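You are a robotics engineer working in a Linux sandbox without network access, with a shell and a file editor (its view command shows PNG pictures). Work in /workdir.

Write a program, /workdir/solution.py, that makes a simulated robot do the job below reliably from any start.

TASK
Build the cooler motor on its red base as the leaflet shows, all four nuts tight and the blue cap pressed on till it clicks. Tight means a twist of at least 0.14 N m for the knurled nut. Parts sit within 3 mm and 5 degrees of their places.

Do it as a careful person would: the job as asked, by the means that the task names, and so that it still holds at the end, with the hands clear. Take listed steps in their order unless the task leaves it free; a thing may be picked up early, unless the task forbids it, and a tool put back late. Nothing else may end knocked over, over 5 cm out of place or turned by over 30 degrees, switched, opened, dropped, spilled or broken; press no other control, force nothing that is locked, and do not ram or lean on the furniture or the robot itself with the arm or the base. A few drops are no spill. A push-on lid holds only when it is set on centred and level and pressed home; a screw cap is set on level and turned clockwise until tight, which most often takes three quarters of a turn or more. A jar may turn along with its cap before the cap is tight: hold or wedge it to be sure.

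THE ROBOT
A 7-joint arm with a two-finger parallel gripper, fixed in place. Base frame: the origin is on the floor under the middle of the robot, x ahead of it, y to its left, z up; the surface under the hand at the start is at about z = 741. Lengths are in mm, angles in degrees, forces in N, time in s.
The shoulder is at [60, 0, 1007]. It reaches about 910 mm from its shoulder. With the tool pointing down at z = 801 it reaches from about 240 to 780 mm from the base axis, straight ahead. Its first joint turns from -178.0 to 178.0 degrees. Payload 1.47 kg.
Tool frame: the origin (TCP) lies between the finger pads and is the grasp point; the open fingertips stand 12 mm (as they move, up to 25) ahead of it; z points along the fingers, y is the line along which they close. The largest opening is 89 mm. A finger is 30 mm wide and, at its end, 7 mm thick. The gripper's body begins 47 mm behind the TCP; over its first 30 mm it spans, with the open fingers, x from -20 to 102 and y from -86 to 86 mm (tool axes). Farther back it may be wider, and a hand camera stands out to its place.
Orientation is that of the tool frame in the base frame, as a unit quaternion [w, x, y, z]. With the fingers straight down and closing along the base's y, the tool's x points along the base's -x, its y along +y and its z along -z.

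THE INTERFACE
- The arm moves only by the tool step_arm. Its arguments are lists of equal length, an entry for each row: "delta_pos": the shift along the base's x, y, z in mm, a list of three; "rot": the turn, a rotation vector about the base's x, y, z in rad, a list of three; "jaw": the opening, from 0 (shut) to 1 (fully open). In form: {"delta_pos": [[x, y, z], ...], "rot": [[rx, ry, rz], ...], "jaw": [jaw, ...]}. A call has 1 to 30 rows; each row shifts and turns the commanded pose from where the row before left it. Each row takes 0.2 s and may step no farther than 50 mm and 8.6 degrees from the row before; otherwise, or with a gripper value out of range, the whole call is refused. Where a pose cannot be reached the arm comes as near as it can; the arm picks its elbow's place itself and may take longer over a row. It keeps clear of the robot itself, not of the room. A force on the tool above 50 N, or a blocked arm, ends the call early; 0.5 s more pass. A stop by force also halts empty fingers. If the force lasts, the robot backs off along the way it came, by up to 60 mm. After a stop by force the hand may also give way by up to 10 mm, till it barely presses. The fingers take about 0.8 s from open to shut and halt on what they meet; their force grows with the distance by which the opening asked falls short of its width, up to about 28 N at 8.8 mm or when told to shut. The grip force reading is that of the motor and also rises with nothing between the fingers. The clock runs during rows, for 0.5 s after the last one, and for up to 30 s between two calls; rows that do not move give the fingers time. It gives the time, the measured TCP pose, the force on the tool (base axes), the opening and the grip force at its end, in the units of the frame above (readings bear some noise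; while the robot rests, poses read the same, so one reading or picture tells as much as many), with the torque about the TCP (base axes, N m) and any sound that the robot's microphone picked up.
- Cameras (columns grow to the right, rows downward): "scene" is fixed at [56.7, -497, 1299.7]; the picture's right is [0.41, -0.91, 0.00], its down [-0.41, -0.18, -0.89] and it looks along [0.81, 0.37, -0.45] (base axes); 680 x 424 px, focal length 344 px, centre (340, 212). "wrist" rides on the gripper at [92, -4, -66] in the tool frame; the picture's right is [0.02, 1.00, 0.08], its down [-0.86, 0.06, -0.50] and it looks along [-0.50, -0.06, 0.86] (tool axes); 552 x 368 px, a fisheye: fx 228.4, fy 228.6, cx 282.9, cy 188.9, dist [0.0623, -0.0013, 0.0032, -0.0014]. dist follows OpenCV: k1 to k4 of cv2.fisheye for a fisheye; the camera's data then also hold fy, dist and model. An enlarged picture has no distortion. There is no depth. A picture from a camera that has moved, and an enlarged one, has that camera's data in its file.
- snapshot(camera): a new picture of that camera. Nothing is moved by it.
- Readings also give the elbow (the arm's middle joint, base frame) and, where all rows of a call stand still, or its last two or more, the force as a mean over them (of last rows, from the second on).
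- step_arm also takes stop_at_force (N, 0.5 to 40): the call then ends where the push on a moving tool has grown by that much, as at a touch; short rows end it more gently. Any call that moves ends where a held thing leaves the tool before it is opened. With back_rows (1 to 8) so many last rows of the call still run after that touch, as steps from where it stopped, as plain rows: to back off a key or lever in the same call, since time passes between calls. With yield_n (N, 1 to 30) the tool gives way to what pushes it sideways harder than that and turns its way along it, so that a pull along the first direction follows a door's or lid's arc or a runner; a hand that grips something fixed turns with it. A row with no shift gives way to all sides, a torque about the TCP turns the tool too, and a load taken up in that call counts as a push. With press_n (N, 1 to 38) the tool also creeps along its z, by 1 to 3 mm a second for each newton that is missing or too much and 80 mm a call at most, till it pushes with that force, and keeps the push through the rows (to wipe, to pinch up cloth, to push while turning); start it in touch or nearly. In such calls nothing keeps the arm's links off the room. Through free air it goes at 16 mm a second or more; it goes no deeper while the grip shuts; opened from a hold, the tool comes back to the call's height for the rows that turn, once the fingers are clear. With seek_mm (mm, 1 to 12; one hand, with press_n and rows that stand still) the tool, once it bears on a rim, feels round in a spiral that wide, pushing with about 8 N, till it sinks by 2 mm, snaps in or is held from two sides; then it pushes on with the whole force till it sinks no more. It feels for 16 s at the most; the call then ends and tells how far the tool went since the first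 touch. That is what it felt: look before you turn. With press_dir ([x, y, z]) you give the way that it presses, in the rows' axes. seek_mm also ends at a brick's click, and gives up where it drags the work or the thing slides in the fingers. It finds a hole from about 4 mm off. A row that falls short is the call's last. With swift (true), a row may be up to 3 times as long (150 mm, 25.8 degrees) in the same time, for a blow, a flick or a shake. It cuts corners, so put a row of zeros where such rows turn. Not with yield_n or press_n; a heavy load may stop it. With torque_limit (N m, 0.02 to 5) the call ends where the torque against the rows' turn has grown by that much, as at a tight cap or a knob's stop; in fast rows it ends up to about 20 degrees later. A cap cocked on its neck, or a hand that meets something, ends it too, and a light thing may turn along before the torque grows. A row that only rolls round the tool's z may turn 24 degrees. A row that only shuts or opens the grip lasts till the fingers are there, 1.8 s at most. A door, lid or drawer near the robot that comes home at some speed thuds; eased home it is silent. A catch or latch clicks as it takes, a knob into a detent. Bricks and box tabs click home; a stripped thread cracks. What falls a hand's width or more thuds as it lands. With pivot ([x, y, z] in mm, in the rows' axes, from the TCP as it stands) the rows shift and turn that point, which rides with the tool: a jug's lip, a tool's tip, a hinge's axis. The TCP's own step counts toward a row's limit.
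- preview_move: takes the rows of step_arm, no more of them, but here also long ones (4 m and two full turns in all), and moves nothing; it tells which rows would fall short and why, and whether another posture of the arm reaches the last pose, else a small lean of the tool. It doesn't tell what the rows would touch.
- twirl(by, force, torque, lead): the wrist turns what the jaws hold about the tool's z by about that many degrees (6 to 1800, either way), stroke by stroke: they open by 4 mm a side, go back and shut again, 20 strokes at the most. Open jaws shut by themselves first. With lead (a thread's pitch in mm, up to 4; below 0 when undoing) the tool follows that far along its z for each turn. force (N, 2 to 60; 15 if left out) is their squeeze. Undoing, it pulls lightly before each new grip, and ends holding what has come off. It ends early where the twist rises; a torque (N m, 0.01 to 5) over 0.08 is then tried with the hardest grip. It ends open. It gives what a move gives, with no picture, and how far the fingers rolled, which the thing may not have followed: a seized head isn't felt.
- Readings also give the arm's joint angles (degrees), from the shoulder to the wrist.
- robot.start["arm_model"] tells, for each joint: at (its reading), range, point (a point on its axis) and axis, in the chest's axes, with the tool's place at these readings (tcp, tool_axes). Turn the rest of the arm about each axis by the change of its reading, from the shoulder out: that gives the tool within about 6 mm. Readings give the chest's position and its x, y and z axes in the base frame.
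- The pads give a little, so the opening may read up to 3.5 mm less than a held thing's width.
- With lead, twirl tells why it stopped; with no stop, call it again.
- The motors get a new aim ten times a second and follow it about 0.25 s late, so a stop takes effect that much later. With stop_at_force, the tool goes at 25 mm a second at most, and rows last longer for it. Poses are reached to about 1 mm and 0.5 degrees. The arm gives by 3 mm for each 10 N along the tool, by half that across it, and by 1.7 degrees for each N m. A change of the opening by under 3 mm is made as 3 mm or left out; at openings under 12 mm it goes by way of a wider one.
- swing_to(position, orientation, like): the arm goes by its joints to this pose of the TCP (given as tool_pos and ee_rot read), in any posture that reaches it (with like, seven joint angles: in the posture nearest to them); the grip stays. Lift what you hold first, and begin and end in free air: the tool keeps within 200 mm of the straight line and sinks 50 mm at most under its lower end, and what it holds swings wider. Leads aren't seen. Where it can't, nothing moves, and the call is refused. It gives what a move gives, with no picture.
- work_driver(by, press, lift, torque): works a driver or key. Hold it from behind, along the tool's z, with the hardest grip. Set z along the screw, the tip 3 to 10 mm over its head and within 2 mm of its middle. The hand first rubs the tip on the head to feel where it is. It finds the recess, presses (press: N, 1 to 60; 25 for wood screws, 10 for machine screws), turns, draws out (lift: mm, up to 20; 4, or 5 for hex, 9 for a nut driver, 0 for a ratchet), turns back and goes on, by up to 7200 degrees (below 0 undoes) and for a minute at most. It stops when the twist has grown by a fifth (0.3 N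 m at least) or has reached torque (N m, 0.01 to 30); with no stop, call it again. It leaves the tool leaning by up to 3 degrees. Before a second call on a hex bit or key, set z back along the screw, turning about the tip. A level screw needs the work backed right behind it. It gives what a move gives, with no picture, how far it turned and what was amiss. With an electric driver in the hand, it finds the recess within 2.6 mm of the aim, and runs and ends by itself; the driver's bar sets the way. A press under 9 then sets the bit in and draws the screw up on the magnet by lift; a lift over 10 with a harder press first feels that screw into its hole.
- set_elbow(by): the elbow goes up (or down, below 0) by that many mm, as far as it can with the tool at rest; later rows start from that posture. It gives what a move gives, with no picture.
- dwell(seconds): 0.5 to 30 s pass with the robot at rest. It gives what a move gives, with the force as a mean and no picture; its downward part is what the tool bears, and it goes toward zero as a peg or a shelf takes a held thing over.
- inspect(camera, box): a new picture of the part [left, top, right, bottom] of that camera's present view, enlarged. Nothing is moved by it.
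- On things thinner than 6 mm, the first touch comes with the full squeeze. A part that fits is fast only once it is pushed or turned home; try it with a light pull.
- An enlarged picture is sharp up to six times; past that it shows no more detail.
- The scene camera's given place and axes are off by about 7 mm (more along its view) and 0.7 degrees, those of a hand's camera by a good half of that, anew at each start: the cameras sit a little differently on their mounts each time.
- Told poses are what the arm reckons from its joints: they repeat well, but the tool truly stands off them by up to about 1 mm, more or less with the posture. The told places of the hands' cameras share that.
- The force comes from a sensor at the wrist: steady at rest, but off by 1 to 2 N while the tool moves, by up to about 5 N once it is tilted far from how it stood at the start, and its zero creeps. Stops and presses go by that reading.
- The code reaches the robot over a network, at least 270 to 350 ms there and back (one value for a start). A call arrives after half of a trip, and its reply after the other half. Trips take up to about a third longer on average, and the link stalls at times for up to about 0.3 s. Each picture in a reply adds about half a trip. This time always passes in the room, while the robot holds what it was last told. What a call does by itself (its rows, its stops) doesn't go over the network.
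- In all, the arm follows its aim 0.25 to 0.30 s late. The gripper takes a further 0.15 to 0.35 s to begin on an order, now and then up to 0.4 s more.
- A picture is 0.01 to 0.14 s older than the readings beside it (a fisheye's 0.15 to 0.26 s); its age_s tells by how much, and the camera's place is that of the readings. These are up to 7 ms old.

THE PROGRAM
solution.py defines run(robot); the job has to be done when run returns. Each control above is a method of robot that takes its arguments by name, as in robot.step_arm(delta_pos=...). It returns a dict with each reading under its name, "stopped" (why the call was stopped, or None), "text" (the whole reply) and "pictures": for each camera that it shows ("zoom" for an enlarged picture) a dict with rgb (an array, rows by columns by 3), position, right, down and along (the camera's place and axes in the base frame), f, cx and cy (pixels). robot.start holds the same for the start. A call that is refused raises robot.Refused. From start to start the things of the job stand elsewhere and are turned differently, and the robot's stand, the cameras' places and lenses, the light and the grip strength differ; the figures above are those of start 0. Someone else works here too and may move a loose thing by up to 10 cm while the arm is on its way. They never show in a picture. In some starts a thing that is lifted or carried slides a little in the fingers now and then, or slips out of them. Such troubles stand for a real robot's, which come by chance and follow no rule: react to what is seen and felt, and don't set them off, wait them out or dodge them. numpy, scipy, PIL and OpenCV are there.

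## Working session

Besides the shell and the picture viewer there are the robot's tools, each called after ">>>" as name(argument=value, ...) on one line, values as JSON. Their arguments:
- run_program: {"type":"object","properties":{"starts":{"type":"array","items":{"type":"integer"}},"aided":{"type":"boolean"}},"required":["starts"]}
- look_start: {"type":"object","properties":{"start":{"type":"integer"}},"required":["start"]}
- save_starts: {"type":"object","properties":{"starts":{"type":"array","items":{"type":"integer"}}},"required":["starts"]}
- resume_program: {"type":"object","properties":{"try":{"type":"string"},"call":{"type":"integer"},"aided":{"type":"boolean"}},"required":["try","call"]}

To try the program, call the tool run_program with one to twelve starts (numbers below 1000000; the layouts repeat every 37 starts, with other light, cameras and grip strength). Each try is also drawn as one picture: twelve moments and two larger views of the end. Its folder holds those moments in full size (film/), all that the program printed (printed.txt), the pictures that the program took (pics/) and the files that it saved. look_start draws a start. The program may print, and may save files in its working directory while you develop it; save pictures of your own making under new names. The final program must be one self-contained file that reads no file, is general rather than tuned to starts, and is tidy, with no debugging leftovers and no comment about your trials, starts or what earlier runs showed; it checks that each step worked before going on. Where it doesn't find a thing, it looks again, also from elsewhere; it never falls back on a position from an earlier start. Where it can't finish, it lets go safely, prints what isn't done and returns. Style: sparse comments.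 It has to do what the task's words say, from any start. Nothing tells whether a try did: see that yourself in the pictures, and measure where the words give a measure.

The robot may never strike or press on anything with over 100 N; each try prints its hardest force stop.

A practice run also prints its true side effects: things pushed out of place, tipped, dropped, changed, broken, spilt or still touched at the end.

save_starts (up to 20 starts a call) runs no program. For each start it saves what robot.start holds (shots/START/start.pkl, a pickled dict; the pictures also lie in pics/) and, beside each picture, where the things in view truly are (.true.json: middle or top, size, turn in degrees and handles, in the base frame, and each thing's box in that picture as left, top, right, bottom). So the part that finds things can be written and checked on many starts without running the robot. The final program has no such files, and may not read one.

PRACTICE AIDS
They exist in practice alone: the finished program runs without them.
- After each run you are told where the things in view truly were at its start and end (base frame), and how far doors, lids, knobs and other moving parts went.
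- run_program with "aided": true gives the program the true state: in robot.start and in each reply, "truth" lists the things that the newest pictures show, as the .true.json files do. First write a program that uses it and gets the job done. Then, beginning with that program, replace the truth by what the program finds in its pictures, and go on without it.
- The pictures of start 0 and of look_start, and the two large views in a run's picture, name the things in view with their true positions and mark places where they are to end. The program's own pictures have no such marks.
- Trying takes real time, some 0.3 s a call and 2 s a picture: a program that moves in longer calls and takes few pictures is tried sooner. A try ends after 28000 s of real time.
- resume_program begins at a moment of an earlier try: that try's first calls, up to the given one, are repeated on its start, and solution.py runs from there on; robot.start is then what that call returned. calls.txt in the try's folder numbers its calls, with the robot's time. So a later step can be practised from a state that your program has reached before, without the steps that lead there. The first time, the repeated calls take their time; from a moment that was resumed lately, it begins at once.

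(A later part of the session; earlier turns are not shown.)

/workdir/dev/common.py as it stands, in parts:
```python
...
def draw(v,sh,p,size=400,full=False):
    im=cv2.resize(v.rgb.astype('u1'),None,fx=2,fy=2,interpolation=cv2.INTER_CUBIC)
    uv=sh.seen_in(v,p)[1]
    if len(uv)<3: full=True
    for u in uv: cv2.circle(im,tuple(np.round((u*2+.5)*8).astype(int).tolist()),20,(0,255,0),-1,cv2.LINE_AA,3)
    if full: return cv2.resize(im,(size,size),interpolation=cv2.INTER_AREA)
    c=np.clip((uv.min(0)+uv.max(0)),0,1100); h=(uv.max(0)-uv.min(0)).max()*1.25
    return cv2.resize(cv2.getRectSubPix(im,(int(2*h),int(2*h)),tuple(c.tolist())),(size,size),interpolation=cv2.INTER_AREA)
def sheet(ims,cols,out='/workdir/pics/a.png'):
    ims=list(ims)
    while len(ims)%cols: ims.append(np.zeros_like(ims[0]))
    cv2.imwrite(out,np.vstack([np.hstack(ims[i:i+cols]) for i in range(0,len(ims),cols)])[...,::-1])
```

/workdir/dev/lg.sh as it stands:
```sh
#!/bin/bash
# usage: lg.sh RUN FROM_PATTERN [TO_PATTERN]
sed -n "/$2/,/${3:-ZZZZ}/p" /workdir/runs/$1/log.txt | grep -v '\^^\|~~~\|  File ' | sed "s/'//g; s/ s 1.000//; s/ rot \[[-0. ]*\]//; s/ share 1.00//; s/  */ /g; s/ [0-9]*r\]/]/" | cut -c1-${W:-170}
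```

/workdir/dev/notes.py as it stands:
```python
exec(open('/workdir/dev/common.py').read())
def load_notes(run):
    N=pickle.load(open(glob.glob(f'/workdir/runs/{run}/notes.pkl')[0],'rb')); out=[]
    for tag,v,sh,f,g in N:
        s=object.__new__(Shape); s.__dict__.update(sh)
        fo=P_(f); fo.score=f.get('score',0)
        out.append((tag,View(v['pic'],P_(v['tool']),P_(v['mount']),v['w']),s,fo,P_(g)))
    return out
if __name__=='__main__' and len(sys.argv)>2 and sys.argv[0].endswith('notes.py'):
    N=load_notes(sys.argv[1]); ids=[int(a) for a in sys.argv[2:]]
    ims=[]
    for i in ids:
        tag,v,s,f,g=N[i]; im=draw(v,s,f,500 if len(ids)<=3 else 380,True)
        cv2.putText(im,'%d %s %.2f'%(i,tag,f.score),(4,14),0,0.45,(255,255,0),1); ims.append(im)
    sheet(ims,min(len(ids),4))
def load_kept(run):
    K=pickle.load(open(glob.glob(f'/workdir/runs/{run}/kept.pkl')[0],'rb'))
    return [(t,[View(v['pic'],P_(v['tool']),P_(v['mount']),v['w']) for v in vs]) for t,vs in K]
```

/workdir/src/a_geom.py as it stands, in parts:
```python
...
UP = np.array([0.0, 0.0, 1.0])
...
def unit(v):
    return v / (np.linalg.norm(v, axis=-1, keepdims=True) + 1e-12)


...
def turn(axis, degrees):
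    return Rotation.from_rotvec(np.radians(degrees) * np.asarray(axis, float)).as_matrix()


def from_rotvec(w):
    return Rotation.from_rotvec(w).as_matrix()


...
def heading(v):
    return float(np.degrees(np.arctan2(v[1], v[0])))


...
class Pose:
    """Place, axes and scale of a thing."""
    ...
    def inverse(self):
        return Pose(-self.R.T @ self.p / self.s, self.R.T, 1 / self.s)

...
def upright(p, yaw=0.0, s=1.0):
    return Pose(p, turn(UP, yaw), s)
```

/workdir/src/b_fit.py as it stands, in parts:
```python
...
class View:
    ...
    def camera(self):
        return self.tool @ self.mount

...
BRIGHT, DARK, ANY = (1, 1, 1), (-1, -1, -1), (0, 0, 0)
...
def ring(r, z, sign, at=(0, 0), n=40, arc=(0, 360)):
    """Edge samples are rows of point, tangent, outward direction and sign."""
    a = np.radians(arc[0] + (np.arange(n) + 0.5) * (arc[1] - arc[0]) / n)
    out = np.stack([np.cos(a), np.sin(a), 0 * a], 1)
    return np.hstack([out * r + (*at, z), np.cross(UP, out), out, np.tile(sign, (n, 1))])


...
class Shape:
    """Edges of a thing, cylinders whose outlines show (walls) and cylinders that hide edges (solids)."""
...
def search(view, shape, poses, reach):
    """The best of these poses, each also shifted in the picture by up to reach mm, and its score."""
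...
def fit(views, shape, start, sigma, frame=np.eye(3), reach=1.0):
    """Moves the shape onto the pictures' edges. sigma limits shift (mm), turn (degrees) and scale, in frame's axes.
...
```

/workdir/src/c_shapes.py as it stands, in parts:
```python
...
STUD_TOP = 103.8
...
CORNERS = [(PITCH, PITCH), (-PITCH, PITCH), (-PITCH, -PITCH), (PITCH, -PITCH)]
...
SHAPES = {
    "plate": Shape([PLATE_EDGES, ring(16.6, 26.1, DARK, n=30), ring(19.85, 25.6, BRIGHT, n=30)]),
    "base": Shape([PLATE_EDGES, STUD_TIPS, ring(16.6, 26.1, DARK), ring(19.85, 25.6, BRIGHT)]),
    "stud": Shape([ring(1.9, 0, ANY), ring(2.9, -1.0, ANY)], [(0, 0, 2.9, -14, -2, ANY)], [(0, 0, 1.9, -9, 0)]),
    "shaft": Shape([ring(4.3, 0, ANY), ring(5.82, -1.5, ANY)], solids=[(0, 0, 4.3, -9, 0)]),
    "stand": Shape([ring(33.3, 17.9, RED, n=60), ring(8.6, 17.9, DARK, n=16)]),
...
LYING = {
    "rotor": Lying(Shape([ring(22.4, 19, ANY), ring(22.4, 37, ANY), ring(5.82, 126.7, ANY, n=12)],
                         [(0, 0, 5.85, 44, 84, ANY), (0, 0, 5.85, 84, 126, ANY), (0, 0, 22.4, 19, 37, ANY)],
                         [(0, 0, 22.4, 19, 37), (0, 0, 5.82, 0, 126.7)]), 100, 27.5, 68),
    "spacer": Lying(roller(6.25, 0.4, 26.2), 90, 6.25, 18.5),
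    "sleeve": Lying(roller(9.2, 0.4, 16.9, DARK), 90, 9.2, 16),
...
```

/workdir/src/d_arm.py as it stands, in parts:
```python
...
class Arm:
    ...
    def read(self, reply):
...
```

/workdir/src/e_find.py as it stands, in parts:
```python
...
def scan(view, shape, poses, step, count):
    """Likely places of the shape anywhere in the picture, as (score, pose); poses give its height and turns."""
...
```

```bash
cd /workdir && dev/lg.sh 013_start3 "= upper bearing" | tail -18; echo; dev/lg.sh 013_start6 "= lower bearing" "= lower spacer";  dev/lg.sh 013_start6 "= stator" | tail -12; W=900 dev/lg.sh 013_start1 "= rotor" | head -4
```

```text
[361 704s] #91 hand bearing score 0.88 share 0.96 d(tool) [-0.71 -0.06 0.82] rot [ 0.25 -0.09 -0. ]
[364 710s] #92 base score 0.74 d(tool) [ 0. 0.12 -0. ] rot [ 0. -0. -0.06]
[365 710s] #93 shaft score 0.91 d(tool) [-0.08 -0.22 0.01] s 0.993
[366 710s] #94 hand bearing score 0.88 share 0.96 d(tool) [-0.05 -0.02 0.04] rot [ 0.13 -0.01 -0. ]
[368 716s] down False 142.3 145.819 [ 1.06 -0.36] [-0.3 0.4 5.6]
[369 733s] * {the tool went since the first touch: [2.0, 0.0, -3.0]}
[370 735s] SEEK 142.831 [ 3.06 -0.76] [-0.1 1. 5.8] None
[371 736s] down True 122.3 142.726 [ 0.33 -0.19] [-0.3 0.5 1.6]
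[372 754s] * {the tool went since the first touch: [2.9, 0.4, -1.8]}
[373 755s] SEEK 140.563 [1.93 0.51] [-0.2 1.1 5.2] None
[374 757s] down True 122.3 140.462 [-0.1 0.05] [0.5 0.3 1.3]
[374 757s] Traceback (most recent call last):
 job.fit_part(name,k)
 centre = self.insert(step, k)
 raise Trouble(f"the {step.kind} does not go down")
<run_path>.Trouble: the bearing does not go down

[374 757s] 18:06:49 cpu 74.344

[56 121s] ===== lower bearing None
[56 121s] pick bearing [755.96 55.55 732.34] 0 13.0 4.563 0 False
[58 125s] #0 spot bearing score 0.77 d(tool) [-0.45 -0.05 -0. ]
[62 133s] #1 spot bearing score 0.82 d(tool) [-0.93 0.69 -0. ] rot [ 0. 0. -0.05]
[63 135s] grip 30.0 28.0 [ 0.2 -0.4 0.3] [-0.84 -0. 28.91]
[64 135s] #2 hand bearing score 0.86 share 0.97 d(tool) [-0.06 -0.22 0.25] rot [ 0.13 0.14 -0. ]
[67 142s] #3 base score 0.72 d(tool) [ 0.31 0.05 -0. ] rot [0. 0. 0.04]
[68 142s] #4 hand bearing score 0.84 share 0.97 d(tool) [-0.02 0. 0.02] rot [ 0.05 -0.02 -0. ]
[70 148s] down False 22.8 27.197 [ 0.71 -0.51] [-3.3 -0.9 6. ]
[71 164s] * {the tool went since the first touch: [-9.4, -11.8, -3.0]}
[72 166s] SEEK 24.47 [ -9.89 -10.31] [ 0.7 -1.8 4.4] None
[78 177s] touch [ 1.02 -0.35 6.5 ] [ 0.4 -0.9 0.2]
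[79 178s] push [ 1.4 -0.4 4.7] [ 0.72 -0.35 0. ] [-1.19 0.19 -3.6 ]
[80 180s] push [-1.1 0. 9.9] [ 0.72 -0.35 0. ] [-2.18 0.32 -7.06]
[81 181s] push [-0.7 -0.2 15.3] [ 0.52 -0.35 0. ] [ -3.51 0.5 -10.76]
[82 182s] push [-1.7 0.5 21.3] [ 0.42 -0.35 0.3 ] [ -4.8 0.66 -14.43]
[83 183s] push [-2.9 0. 25.8] [ 0.42 -0.25 0.3 ] [ -6.22 0.92 -18.21]
[84 185s] push [-3.8 0.6 31.8] [ 0.32 -0.35 0.3 ] [ -7.81 1.1 -22.09]
[85 186s] push [-4.2 1.1 35.9] [ 0.22 -0.35 0.4 ] [ 0.22 -0.35 0.4 ]
[86 187s] push [-3.5 0.4 36.6] [ 0.12 -0.35 0.4 ] [-0.68 -0.14 -0.96]
[87 189s] push [-4.2 0.5 38.4] [ 0.12 -0.35 0.4 ] [-1.4 -0.05 -2.03]
[91 194s] pressed 6.905
[94 198s] #5 fitted bearing score 0.17 d(tool) [-0.18 -0.12 -0.26]
[95 200s] ===== lower spacer 2
[199 438s] SEEK 31.056 [-1.59 -0.45] [ 2.6 -2.3 -0.3] None
[200 439s] down True 26.7 30.753 [0.11 0.29] [ 4.2 -2.4 -3.7]
[201 457s] * {the tool went since the first touch: [-2.7, 1.5, -0.5]}
[202 458s] SEEK 30.149 [-2.69 1.89] [ 4.3 -2.5 -1.2] None
[203 459s] down True 26.7 30.149 [-2.69 1.89] [ 4.4 -2.2 -1.6]
[203 459s] Traceback (most recent call last):
 job.fit_part(name,k)
 centre = self.insert(step, k)
 raise Trouble(f"the {step.kind} does not go down")
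<run_path>.Trouble: the stator does not go down

[203 459s] 17:56:58 cpu 95.19
[195 405s] ===== rotor None
[195 405s] TROUBLE no rotor is found within reach
[215 431s] things [(board, 603, 160, 0.72), (stand, 486, -279, 0.96), (fan, 779, -321, 0.97), (bracket, 687, -220, 0.84), (bearing, 789, 81, 0.93), (nut, 748, -22, 0.95), (nut, 774, 222, 0.94), (nut, 779, 133, 0.93), (nut, 691, 332, 0.9), (cap, 684, 141, 0.8), (spacer, 586, 103, 0.88), (spacer, 570, 123, 0.87), (spacer, 625, 231, 0.84), (spacer, 621, 192, 0.8), (sleeve, 727, 122, 0.69)] {rotor: 1}
[215 431s] TROUBLE no rotor is found within reach
```

```bash
cd /workdir && dev/lg.sh 013_start0 "= upper spacer 2" "= bracket" | grep "spacer\|grip"; dev/lg.sh 013_start6 "= lower spacer" | grep "hand\|stud\|down\|SEEK\|base" | head -24; cat > dev/t1.py <<'EOF'
exec(open('/workdir/dev/notes.py').read())
N=load_notes('013_start6')
ims=[draw(N[3][1],SHAPES['base'],N[3][3],500),draw(N[4][1],N[4][2],N[4][3],500,True),draw(N[5][1],N[5][2],N[5][3],500,True)]
vs=load_kept('013_start1')[0][1]
for i in (1,2,3): ims.append(cv2.resize(vs[i].rgb.astype('u1'),(500,500)))
sheet(ims,3)
EOF
python3 dev/t1.py
```

```text
[254 514s] ===== upper spacer 2
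[254 514s] pick spacer [575.54 204.77 751.32] 0 4.856 -8.337 0 False
[256 518s] #60 spot spacer score 0.71 d(tool) [ 0.24 0.48 -0. ]
[260 525s] #61 spot spacer score 0.69 d(tool) [-0.09 0.32 -0. ]
[261 528s] grip 11.5 28.4 [-0.8 0.1 1.2] [-0.06 0.03 40.24]
[262 528s] #62 hand spacer score 0.78 share 0.69 d(tool) [-0.16 -0.1 0.07] rot [-0.02 -0.81 -0. ]
[267 534s] #65 hand spacer score 0.82 share 0.69 d(tool) [-0.2 0.04 0.02] rot [-0. -0.34 -0. ]
[274 557s] #66 fitted spacer score 0.62 d(tool) [ 0.32 -0.15 -1.1 ]
[275 559s] ===== upper spacer 1
[275 559s] pick spacer [599.95 197.3 751.32] 0 5.606 20.072 0 False
[277 563s] #67 spot spacer score 0.69 d(tool) [ 0.08 0.76 -0. ]
[281 570s] #68 spot spacer score 0.70 d(tool) [-0.02 0.16 0. ] rot [-0. 0. -0.01]
[282 572s] grip 11.5 28.3 [-0.9 0.1 0.1] [ 0.14 -0.12 40.14]
[283 572s] #69 hand spacer score 0.75 share 0.69 d(tool) [-0.13 -0.07 -0.12] rot [-0.07 -0.66 -0. ]
[288 579s] #72 hand spacer score 0.72 share 0.69 d(tool) [-0.08 0.01 0.03] rot [-0.05 -0.14 -0. ]
[295 604s] #73 fitted spacer score 0.21 d(tool) [-0.01 -0.09 0.74]
[103 216s] #8 hand spacer score 0.72 share 0.75 d(tool) [-0.34 -0.15 0.06] rot [ 0.01 -0.55 -0. ]
[106 224s] #9 base score 0.70 share 0.96 d(tool) [-0.19 1.02 -0.01] rot [-0.01 0.01 1.51]
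[107 224s] #10 stud score 0.00 share 0.00 d(tool) [0. 0. 0.]
[108 224s] #11 hand spacer score 0.68 share 0.75 d(tool) [-0.04 -0.02 0.01] rot [ 0.01 -0.03 -0. ]
[110 232s] down True 17.8 87.782 [-0.01 -0.62] [ 0.5 -1.3 0.5]
[112 239s] SEEK 16.675 [-0.51 -1.02] [ 0.3 -0.6 0. ] None
[124 261s] #15 hand spacer score 0.74 share 0.70 d(tool) [ 0.08 -0.28 -0.24] rot [-0.07 -0.75 -0. ]
[127 267s] #16 base score 0.71 share 0.96 d(tool) [ 0.25 -0.08 -0. ] rot [ 0. -0. 0.02]
[128 267s] #17 stud score 0.79 d(tool) [-0.06 0.92 -0. ] s 1.002
[129 267s] #18 hand spacer score 0.69 share 0.70 d(tool) [ 0.04 0.02 -0.16] rot [-0.04 -0.31 -0. ]
[131 274s] down True 17.8 102.198 [ 0.37 -0.22] [ 0.1 -0.6 -0.2]
[133 284s] SEEK 22.337 [-0.63 0.38] [ 0.6 -0.2 -0.1] None
[134 286s] down False 17.8 17.106 [-0.38 -0.08] [ 0.5 -0.5 0.1]
[147 311s] #22 hand spacer score 0.60 share 0.74 d(tool) [-0. -0.11 0.17] rot [-0.01 -0.26 0. ]
[150 320s] #23 base score 0.70 share 0.95 d(tool) [-0.28 0.14 0. ] rot [-0. -0. -0.01]
[151 320s] #24 stud score 0.78 d(tool) [-0. -0.04 0. ] s 0.999
[152 320s] #25 hand spacer score 0.68 share 0.75 d(tool) [-0.12 -0.09 -0. ] rot [ 0.05 -0.26 -0. ]
[154 332s] down False 17.8 17.569 [-0.55 0.36] [ 1.8 -2.4 1. ]
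[166 353s] #29 hand spacer score 0.69 share 0.81 d(tool) [-0.3 -0.21 0.26] rot [ 0.12 -0.81 0. ]
[169 360s] #30 base score 0.70 share 0.95 d(tool) [ 0.12 -0.16 -0. ] rot [-0. 0. -0.01]
[170 360s] #31 stud score 0.70 d(tool) [0.44 0.46 0. ] s 0.997
[171 360s] #32 hand spacer score 0.66 share 0.81 d(tool) [ 0.06 -0.02 -0.1 ] rot [ 0.01 -0.13 0. ]
[173 366s] down True 17.8 102.201 [-0.11 0.02] [ 0.3 -0.8 0.1]
[175 377s] SEEK 21.736 [-0.91 -0.08] [ 1. -0.3 0.3] None
```

View /workdir/pics/a.png

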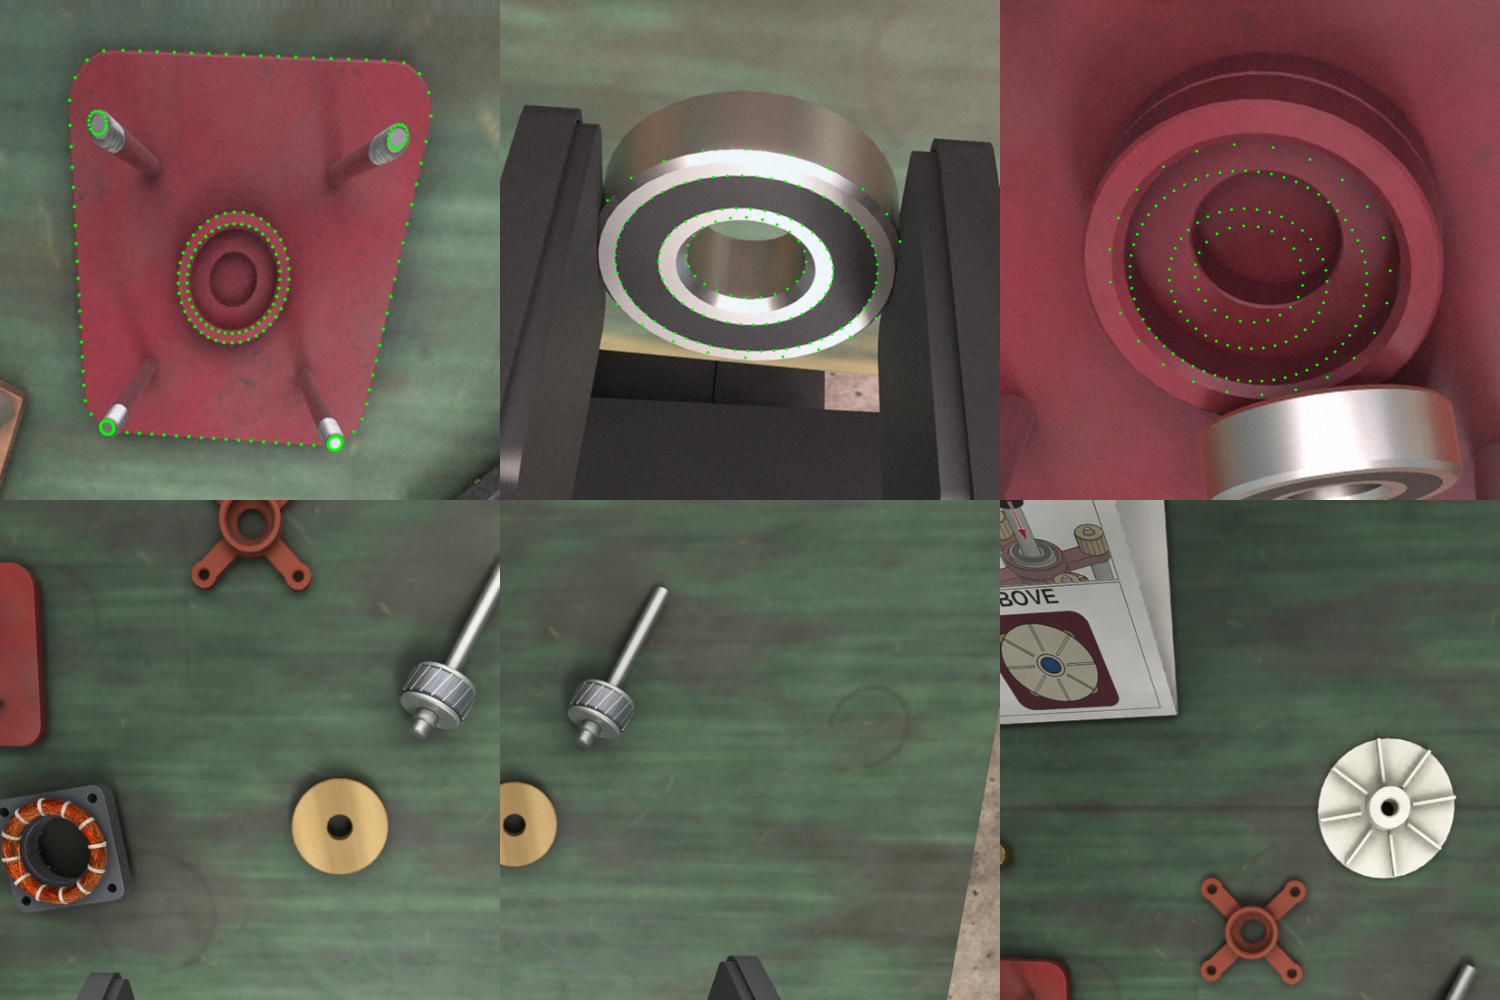

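```bash
cd /workdir && cat > dev/t2.py <<'EOF'
exec(open('/workdir/dev/notes.py').read())
marks = np.array([(k * x, k * y, z) for x, y in CORNERS for k, z in ((1.7, 12.3), (1, STUD_TOP))])
for run,b,tr in (('013_start0',((597.64,-33.62,741.62),1.728,1.011),(597,-34,793)),('013_start1',((605.65,-9.38,742.87),-2.176,1.012),(606,-10,795)),('013_start3',((595.27,-3.58,740.2),9.837,.97),(595,-3,790)),('013_start6',((617.91,-74.76,732.34),85.647,.994),(616,-76,783)),
   ('012_start2',((641.55,-14.17,737.89),60.493,1.038),(641,-14,791)),('012_start4',((664.75,37.09,747.55),-2.112,.976),(665,37,800))):
    vs=load_kept(run)[1][1]; base=upright(*b); m0=vs[0].mount
    seen=[]
    for v in vs:
        p=fit([v],SHAPES['base'],search(v,SHAPES['base'],[base],1.5)[1],[3,3,3,1,1,2,0],reach=1); seen.append((v,unit(v.camera.inverse()(p(marks)))))
    print(run,'truth',tr[:2],round(tr[2]-51.9*b[2],1),'touch',b[0][2])
    for mode in (0,1,2):
        def mis(x):
            mount=m0@Pose(x[:3],from_rotvec(np.radians(x[3:6]))); pose=upright(x[6:9],x[9],x[10]/100); E=from_rotvec(np.radians([x[11],x[12],0]))
            r=[x[:3]/6,x[3:6]/1,x[11:13]/(0.5 if mode else 1e-4),[x[13]/(1 if mode==2 else 1e-4)]]
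            for v,rays in seen:
                q=(Pose(v.tool.p,E@v.tool.R)@mount).inverse()(pose(marks))
                r.append(np.cross(q,unit(rays*[1,1,1+x[13]/100])).ravel()/.2)
            return np.concatenate(r)
        res=least_squares(mis,np.r_[np.zeros(6),base.p,base.yaw,100*base.s,0,0,0]); x=res.x
        print('  ',mode,x[:6],x[6:11],x[11:],'rms %.3f'%(.2*np.sqrt(np.mean(res.fun[9:]**2))))
EOF
python3 dev/t2.py
```

```text
013_start0 truth (597, -34) 740.5 touch 741.62
   0 [-0.08  0.3  -0.35 -0.    0.01  0.04] [597.55 -33.63 742.48   1.69 100.92] [-0.  0.  0.] rms 0.094
   1 [-0.09  0.31 -0.29  0.01  0.02  0.04] [597.44 -33.63 742.34   1.7  100.93] [0.   0.04 0.  ] rms 0.092
   2 [-0.11  0.36 -0.88  0.01  0.02  0.05] [597.48 -33.63 742.47   1.69 100.9 ] [0.01 0.02 0.26] rms 0.087
013_start1 truth (606, -10) 742.5 touch 742.87
   0 [ 0.    0.22 -0.18  0.   -0.    0.03] [605.59  -9.42 743.43  -2.21 101.09] [-0. -0. -0.] rms 0.117
   1 [ 0.13  0.34 -0.33 -0.   -0.04  0.05] [605.68  -9.69 743.82  -2.24 101.03] [-0.08 -0.05 -0.  ] rms 0.106
   2 [ 0.14  0.32 -0.2  -0.   -0.04  0.05] [605.67  -9.68 743.79  -2.23 101.04] [-0.08 -0.04 -0.06] rms 0.106
013_start3 truth (595, -3) 739.7 touch 740.2
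   0 [-0.02  0.16 -0.13  0.    0.01  0.02] [595.21  -3.59 740.66   9.82  96.94] [0. 0. 0.] rms 0.097
   1 [-0.07  0.16 -0.03  0.02  0.02  0.01] [595.03  -3.55 740.41   9.83  96.97] [0.01 0.06 0.  ] rms 0.091
   2 [-0.07  0.17 -0.17  0.02  0.02  0.01] [595.04  -3.55 740.44   9.83  96.96] [0.01 0.06 0.06] rms 0.091
013_start6 truth (616, -76) 731.4 touch 732.34
   0 [-0.22 -0.15 -0.03 -0.01  0.04  0.  ] [617.91 -74.79 732.09  85.67  99.49] [-0.  0. -0.] rms 0.205
   1 [-0.09  0.08 -0.01  0.03  0.01  0.02] [617.43 -75.25 732.11  85.65  99.47] [-0.14  0.14 -0.  ] rms 0.173
   2 [-0.09 -0.02  0.59  0.02  0.02  0.  ] [617.39 -75.24 731.96  85.67  99.51] [-0.14  0.16 -0.28] rms 0.170
012_start2 truth (641, -14) 737.1 touch 737.89
   0 [ 0.08  0.05 -0.06  0.   -0.01 -0.  ] [641.52 -14.18 738.02  60.49 103.75] [ 0.  0. -0.] rms 0.119
   1 [-0.01 -0.01  0.04  0.    0.01 -0.02] [641.46 -14.   737.77  60.51 103.79] [ 0.05  0.03 -0.  ] rms 0.115
   2 [-0.02 -0.03  0.21  0.    0.01 -0.02] [641.45 -14.   737.73  60.51 103.8 ] [ 0.05  0.03 -0.07] rms 0.115
012_start4 truth (665, 37) 749.3 touch 747.55
   0 [ 0.04 -0.15 -0.22 -0.04 -0.01  0.03] [664.76  37.13 747.68  -2.15  97.66] [ 0. -0. -0.] rms 0.154
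   1 [-0.09 -0.3  -0.14 -0.06  0.02  0.01] [664.87  37.48 747.49  -2.13  97.7 ] [ 0.11 -0.02  0.  ] rms 0.142
   2 [-0.08 -0.29 -0.26 -0.06  0.02  0.01] [664.87  37.48 747.52  -2.13  97.69] [ 0.11 -0.03  0.05] rms 0.142
```

```bash
cd /workdir && cat > dev/t1.py <<'EOF'
exec(open('/workdir/dev/notes.py').read())
ims=[]
for run,z,s in (('013_start1',742.4,1.012),('013_start6',731.8,.994)):
  vs=load_kept(run)[0][1]; L=LYING['rotor']; v=vs[2]
  poses=[Pose((0,0,z+L.height*s),turn(UP,a)@turn((0,1,0),L.tilt),s) for a in range(0,360,4)]
  t=time.time(); F=scan(v,L.shape,poses,0.9,3); print(time.time()-t)
  for sc,p in F[:2]:
    f=fit([v],L.shape,search(v,L.shape,[p],3)[1],[3,3,0,0,0,5,0],reach=1.3); print(sc,p.p,heading(p.R[:,2]),f.score,f.share)
    ims.append(draw(v,L.shape,f,500))
N=load_notes('013_start3')
for n in N:
    if n[0]=='hand rotor': ims.append(draw(n[1],Shape([ring(25,20,ANY)]),n[3],500))
sheet(ims,3)
EOF
python3 dev/t1.py
```

```text
2.084249258041382
0.5514019131660461 [ 548.17 -331.44  770.23] -28.000000000000004 0.33403115190641935 1.0
0.3378768861293793 [ 573.11 -317.74  770.23] -44.00000000000002 0.2495747534621421 1.0
2.312405586242676
0.5209424495697021 [ 554.54 -375.4   759.13] -36.000000000000014 0.4955345746037512 1.0
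0.3838910460472107 [ 576.69 -371.53  759.13] -44.00000000000002 0.2877331455403555 1.0
```

View /workdir/pics/a.png

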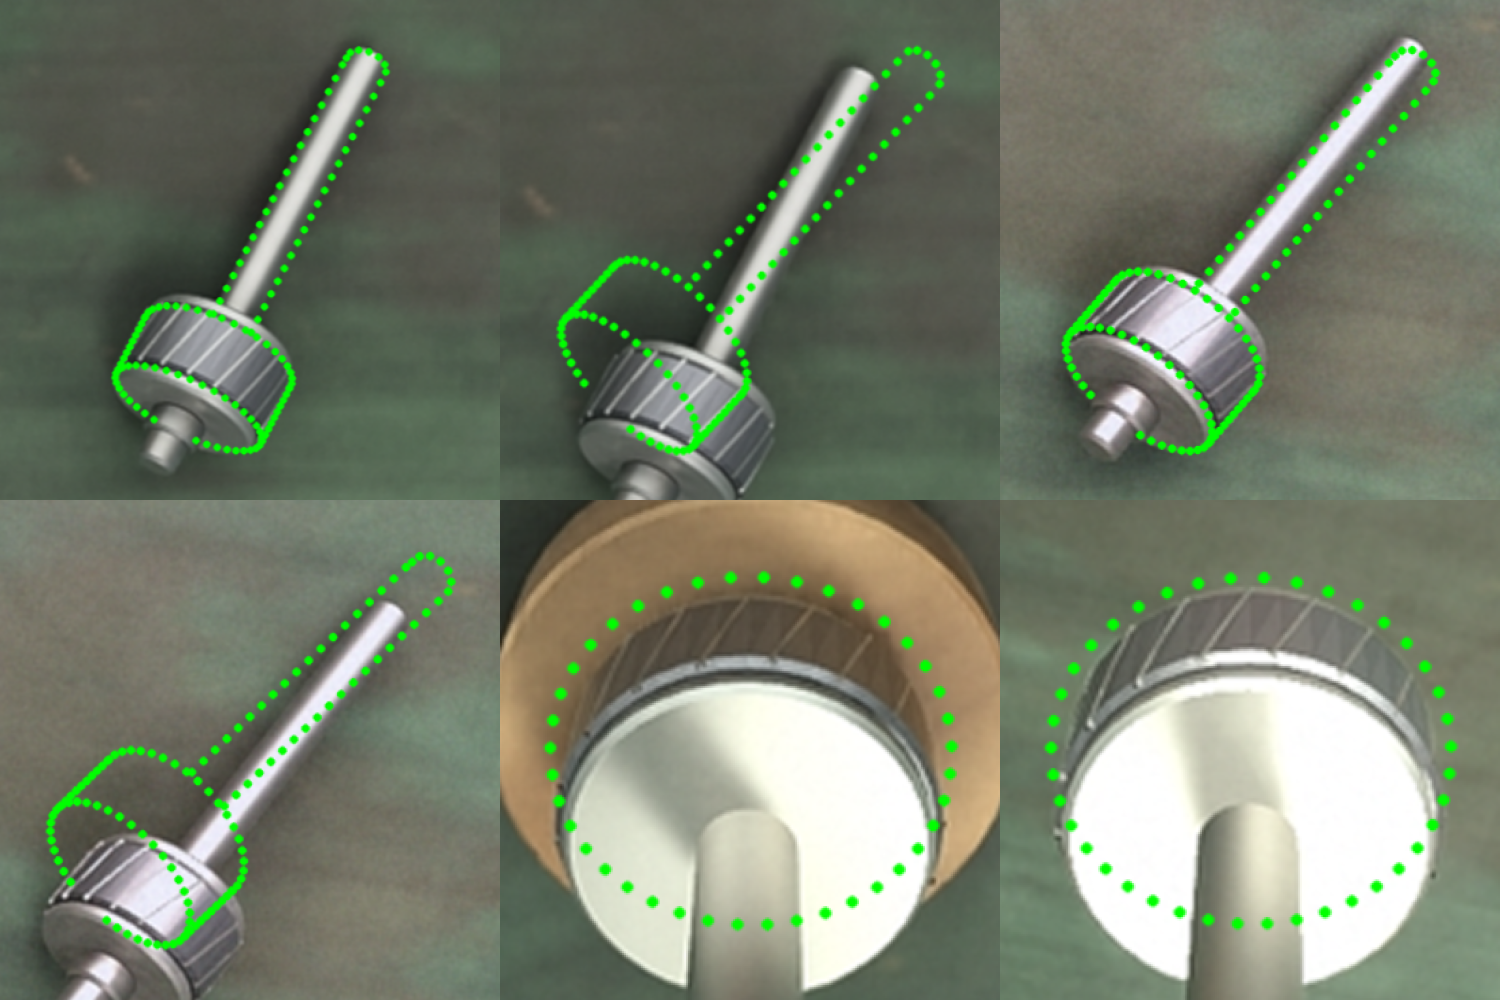

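```bash
cd /workdir && cat > dev/t1.py <<'EOF'
exec(open('/workdir/dev/notes.py').read())
ims=[]
sh=Shape([ring(22.4, 19.3, ANY), ring(21.2, 40.3, ANY), ring(21.2, 16, ANY,n=20), ring(5.82, 127, ANY, n=14),ring(5.82, 1.2, ANY, n=10)],
                         [(0, 0, 3.3, 46, 84, BRIGHT), (0, 0, 3.3, 84, 126, BRIGHT), (0, 0, 22.4, 19, 37, ANY)],
                         [(0, 0, 22.4, 19.3, 37), (0,0,21.2,16,40.3),(0, 0, 5.82, 126, 127),(0,0,5.82,1.2,16)])
for run,z,s in (('013_start1',742.4,1.012),('013_start6',731.8,.994)):
 for v in load_kept(run)[0][1][1:3]:
  L=LYING['rotor']
  poses=[Pose((0,0,z+28.4*s),turn(UP,a)@turn((0,1,0),100.3),s) for a in range(0,360,4)]
  F=scan(v,sh,poses,0.9,3)
  for k,(sc,p) in enumerate(F[:2]):
    f=fit([v],sh,search(v,sh,[p],3)[1],[3,3,0,0,0,5,0],reach=1.3); print(sc,p.p,heading(p.R[:,2]),f.score,f.share,f([0,0,64]))
    if k==0: ims.append(draw(v,sh,f,700))
sheet(ims[1::2] if len(ims)==4 else ims,2)
EOF
python3 dev/t1.py
```

```text
0.4612692594528198 [ 549.68 -333.41  771.14] -24.0 0.5254093942583811 0.8992805755395683 [ 604.   -359.93  759.56]
0.3537391722202301 [ 527.18 -322.61  771.14] -24.0 0.21427976063217002 1.0 [ 584.17 -350.63  759.56]
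0.5307444334030151 [ 547.41 -325.75  771.14] -32.00000000000001 0.5516265288688139 1.0 [ 604.16 -359.09  759.56]
0.36223918199539185 [ 566.31 -335.65  771.14] -32.00000000000001 0.3036636800311726 1.0 [ 621.98 -367.9   759.56]
0.3975457549095154 [ 511.46 -236.97  760.03] 84.0 0.3132148732484681 1.0 [ 517.32 -175.39  748.65]
0.3701498806476593 [ 591.01 -125.63  760.03] -96.00000000000001 0.20643147768508668 1.0 [ 587.03 -187.37  748.65]
0.6040884256362915 [ 553.45 -374.45  760.03] -36.000000000000014 0.5706633482232326 1.0 [ 603.91 -410.92  748.65]
0.3729127049446106 [ 571.37 -378.81  760.03] -40.00000000000002 0.25573487073272716 1.0 [ 620.08 -417.77  748.65]
```

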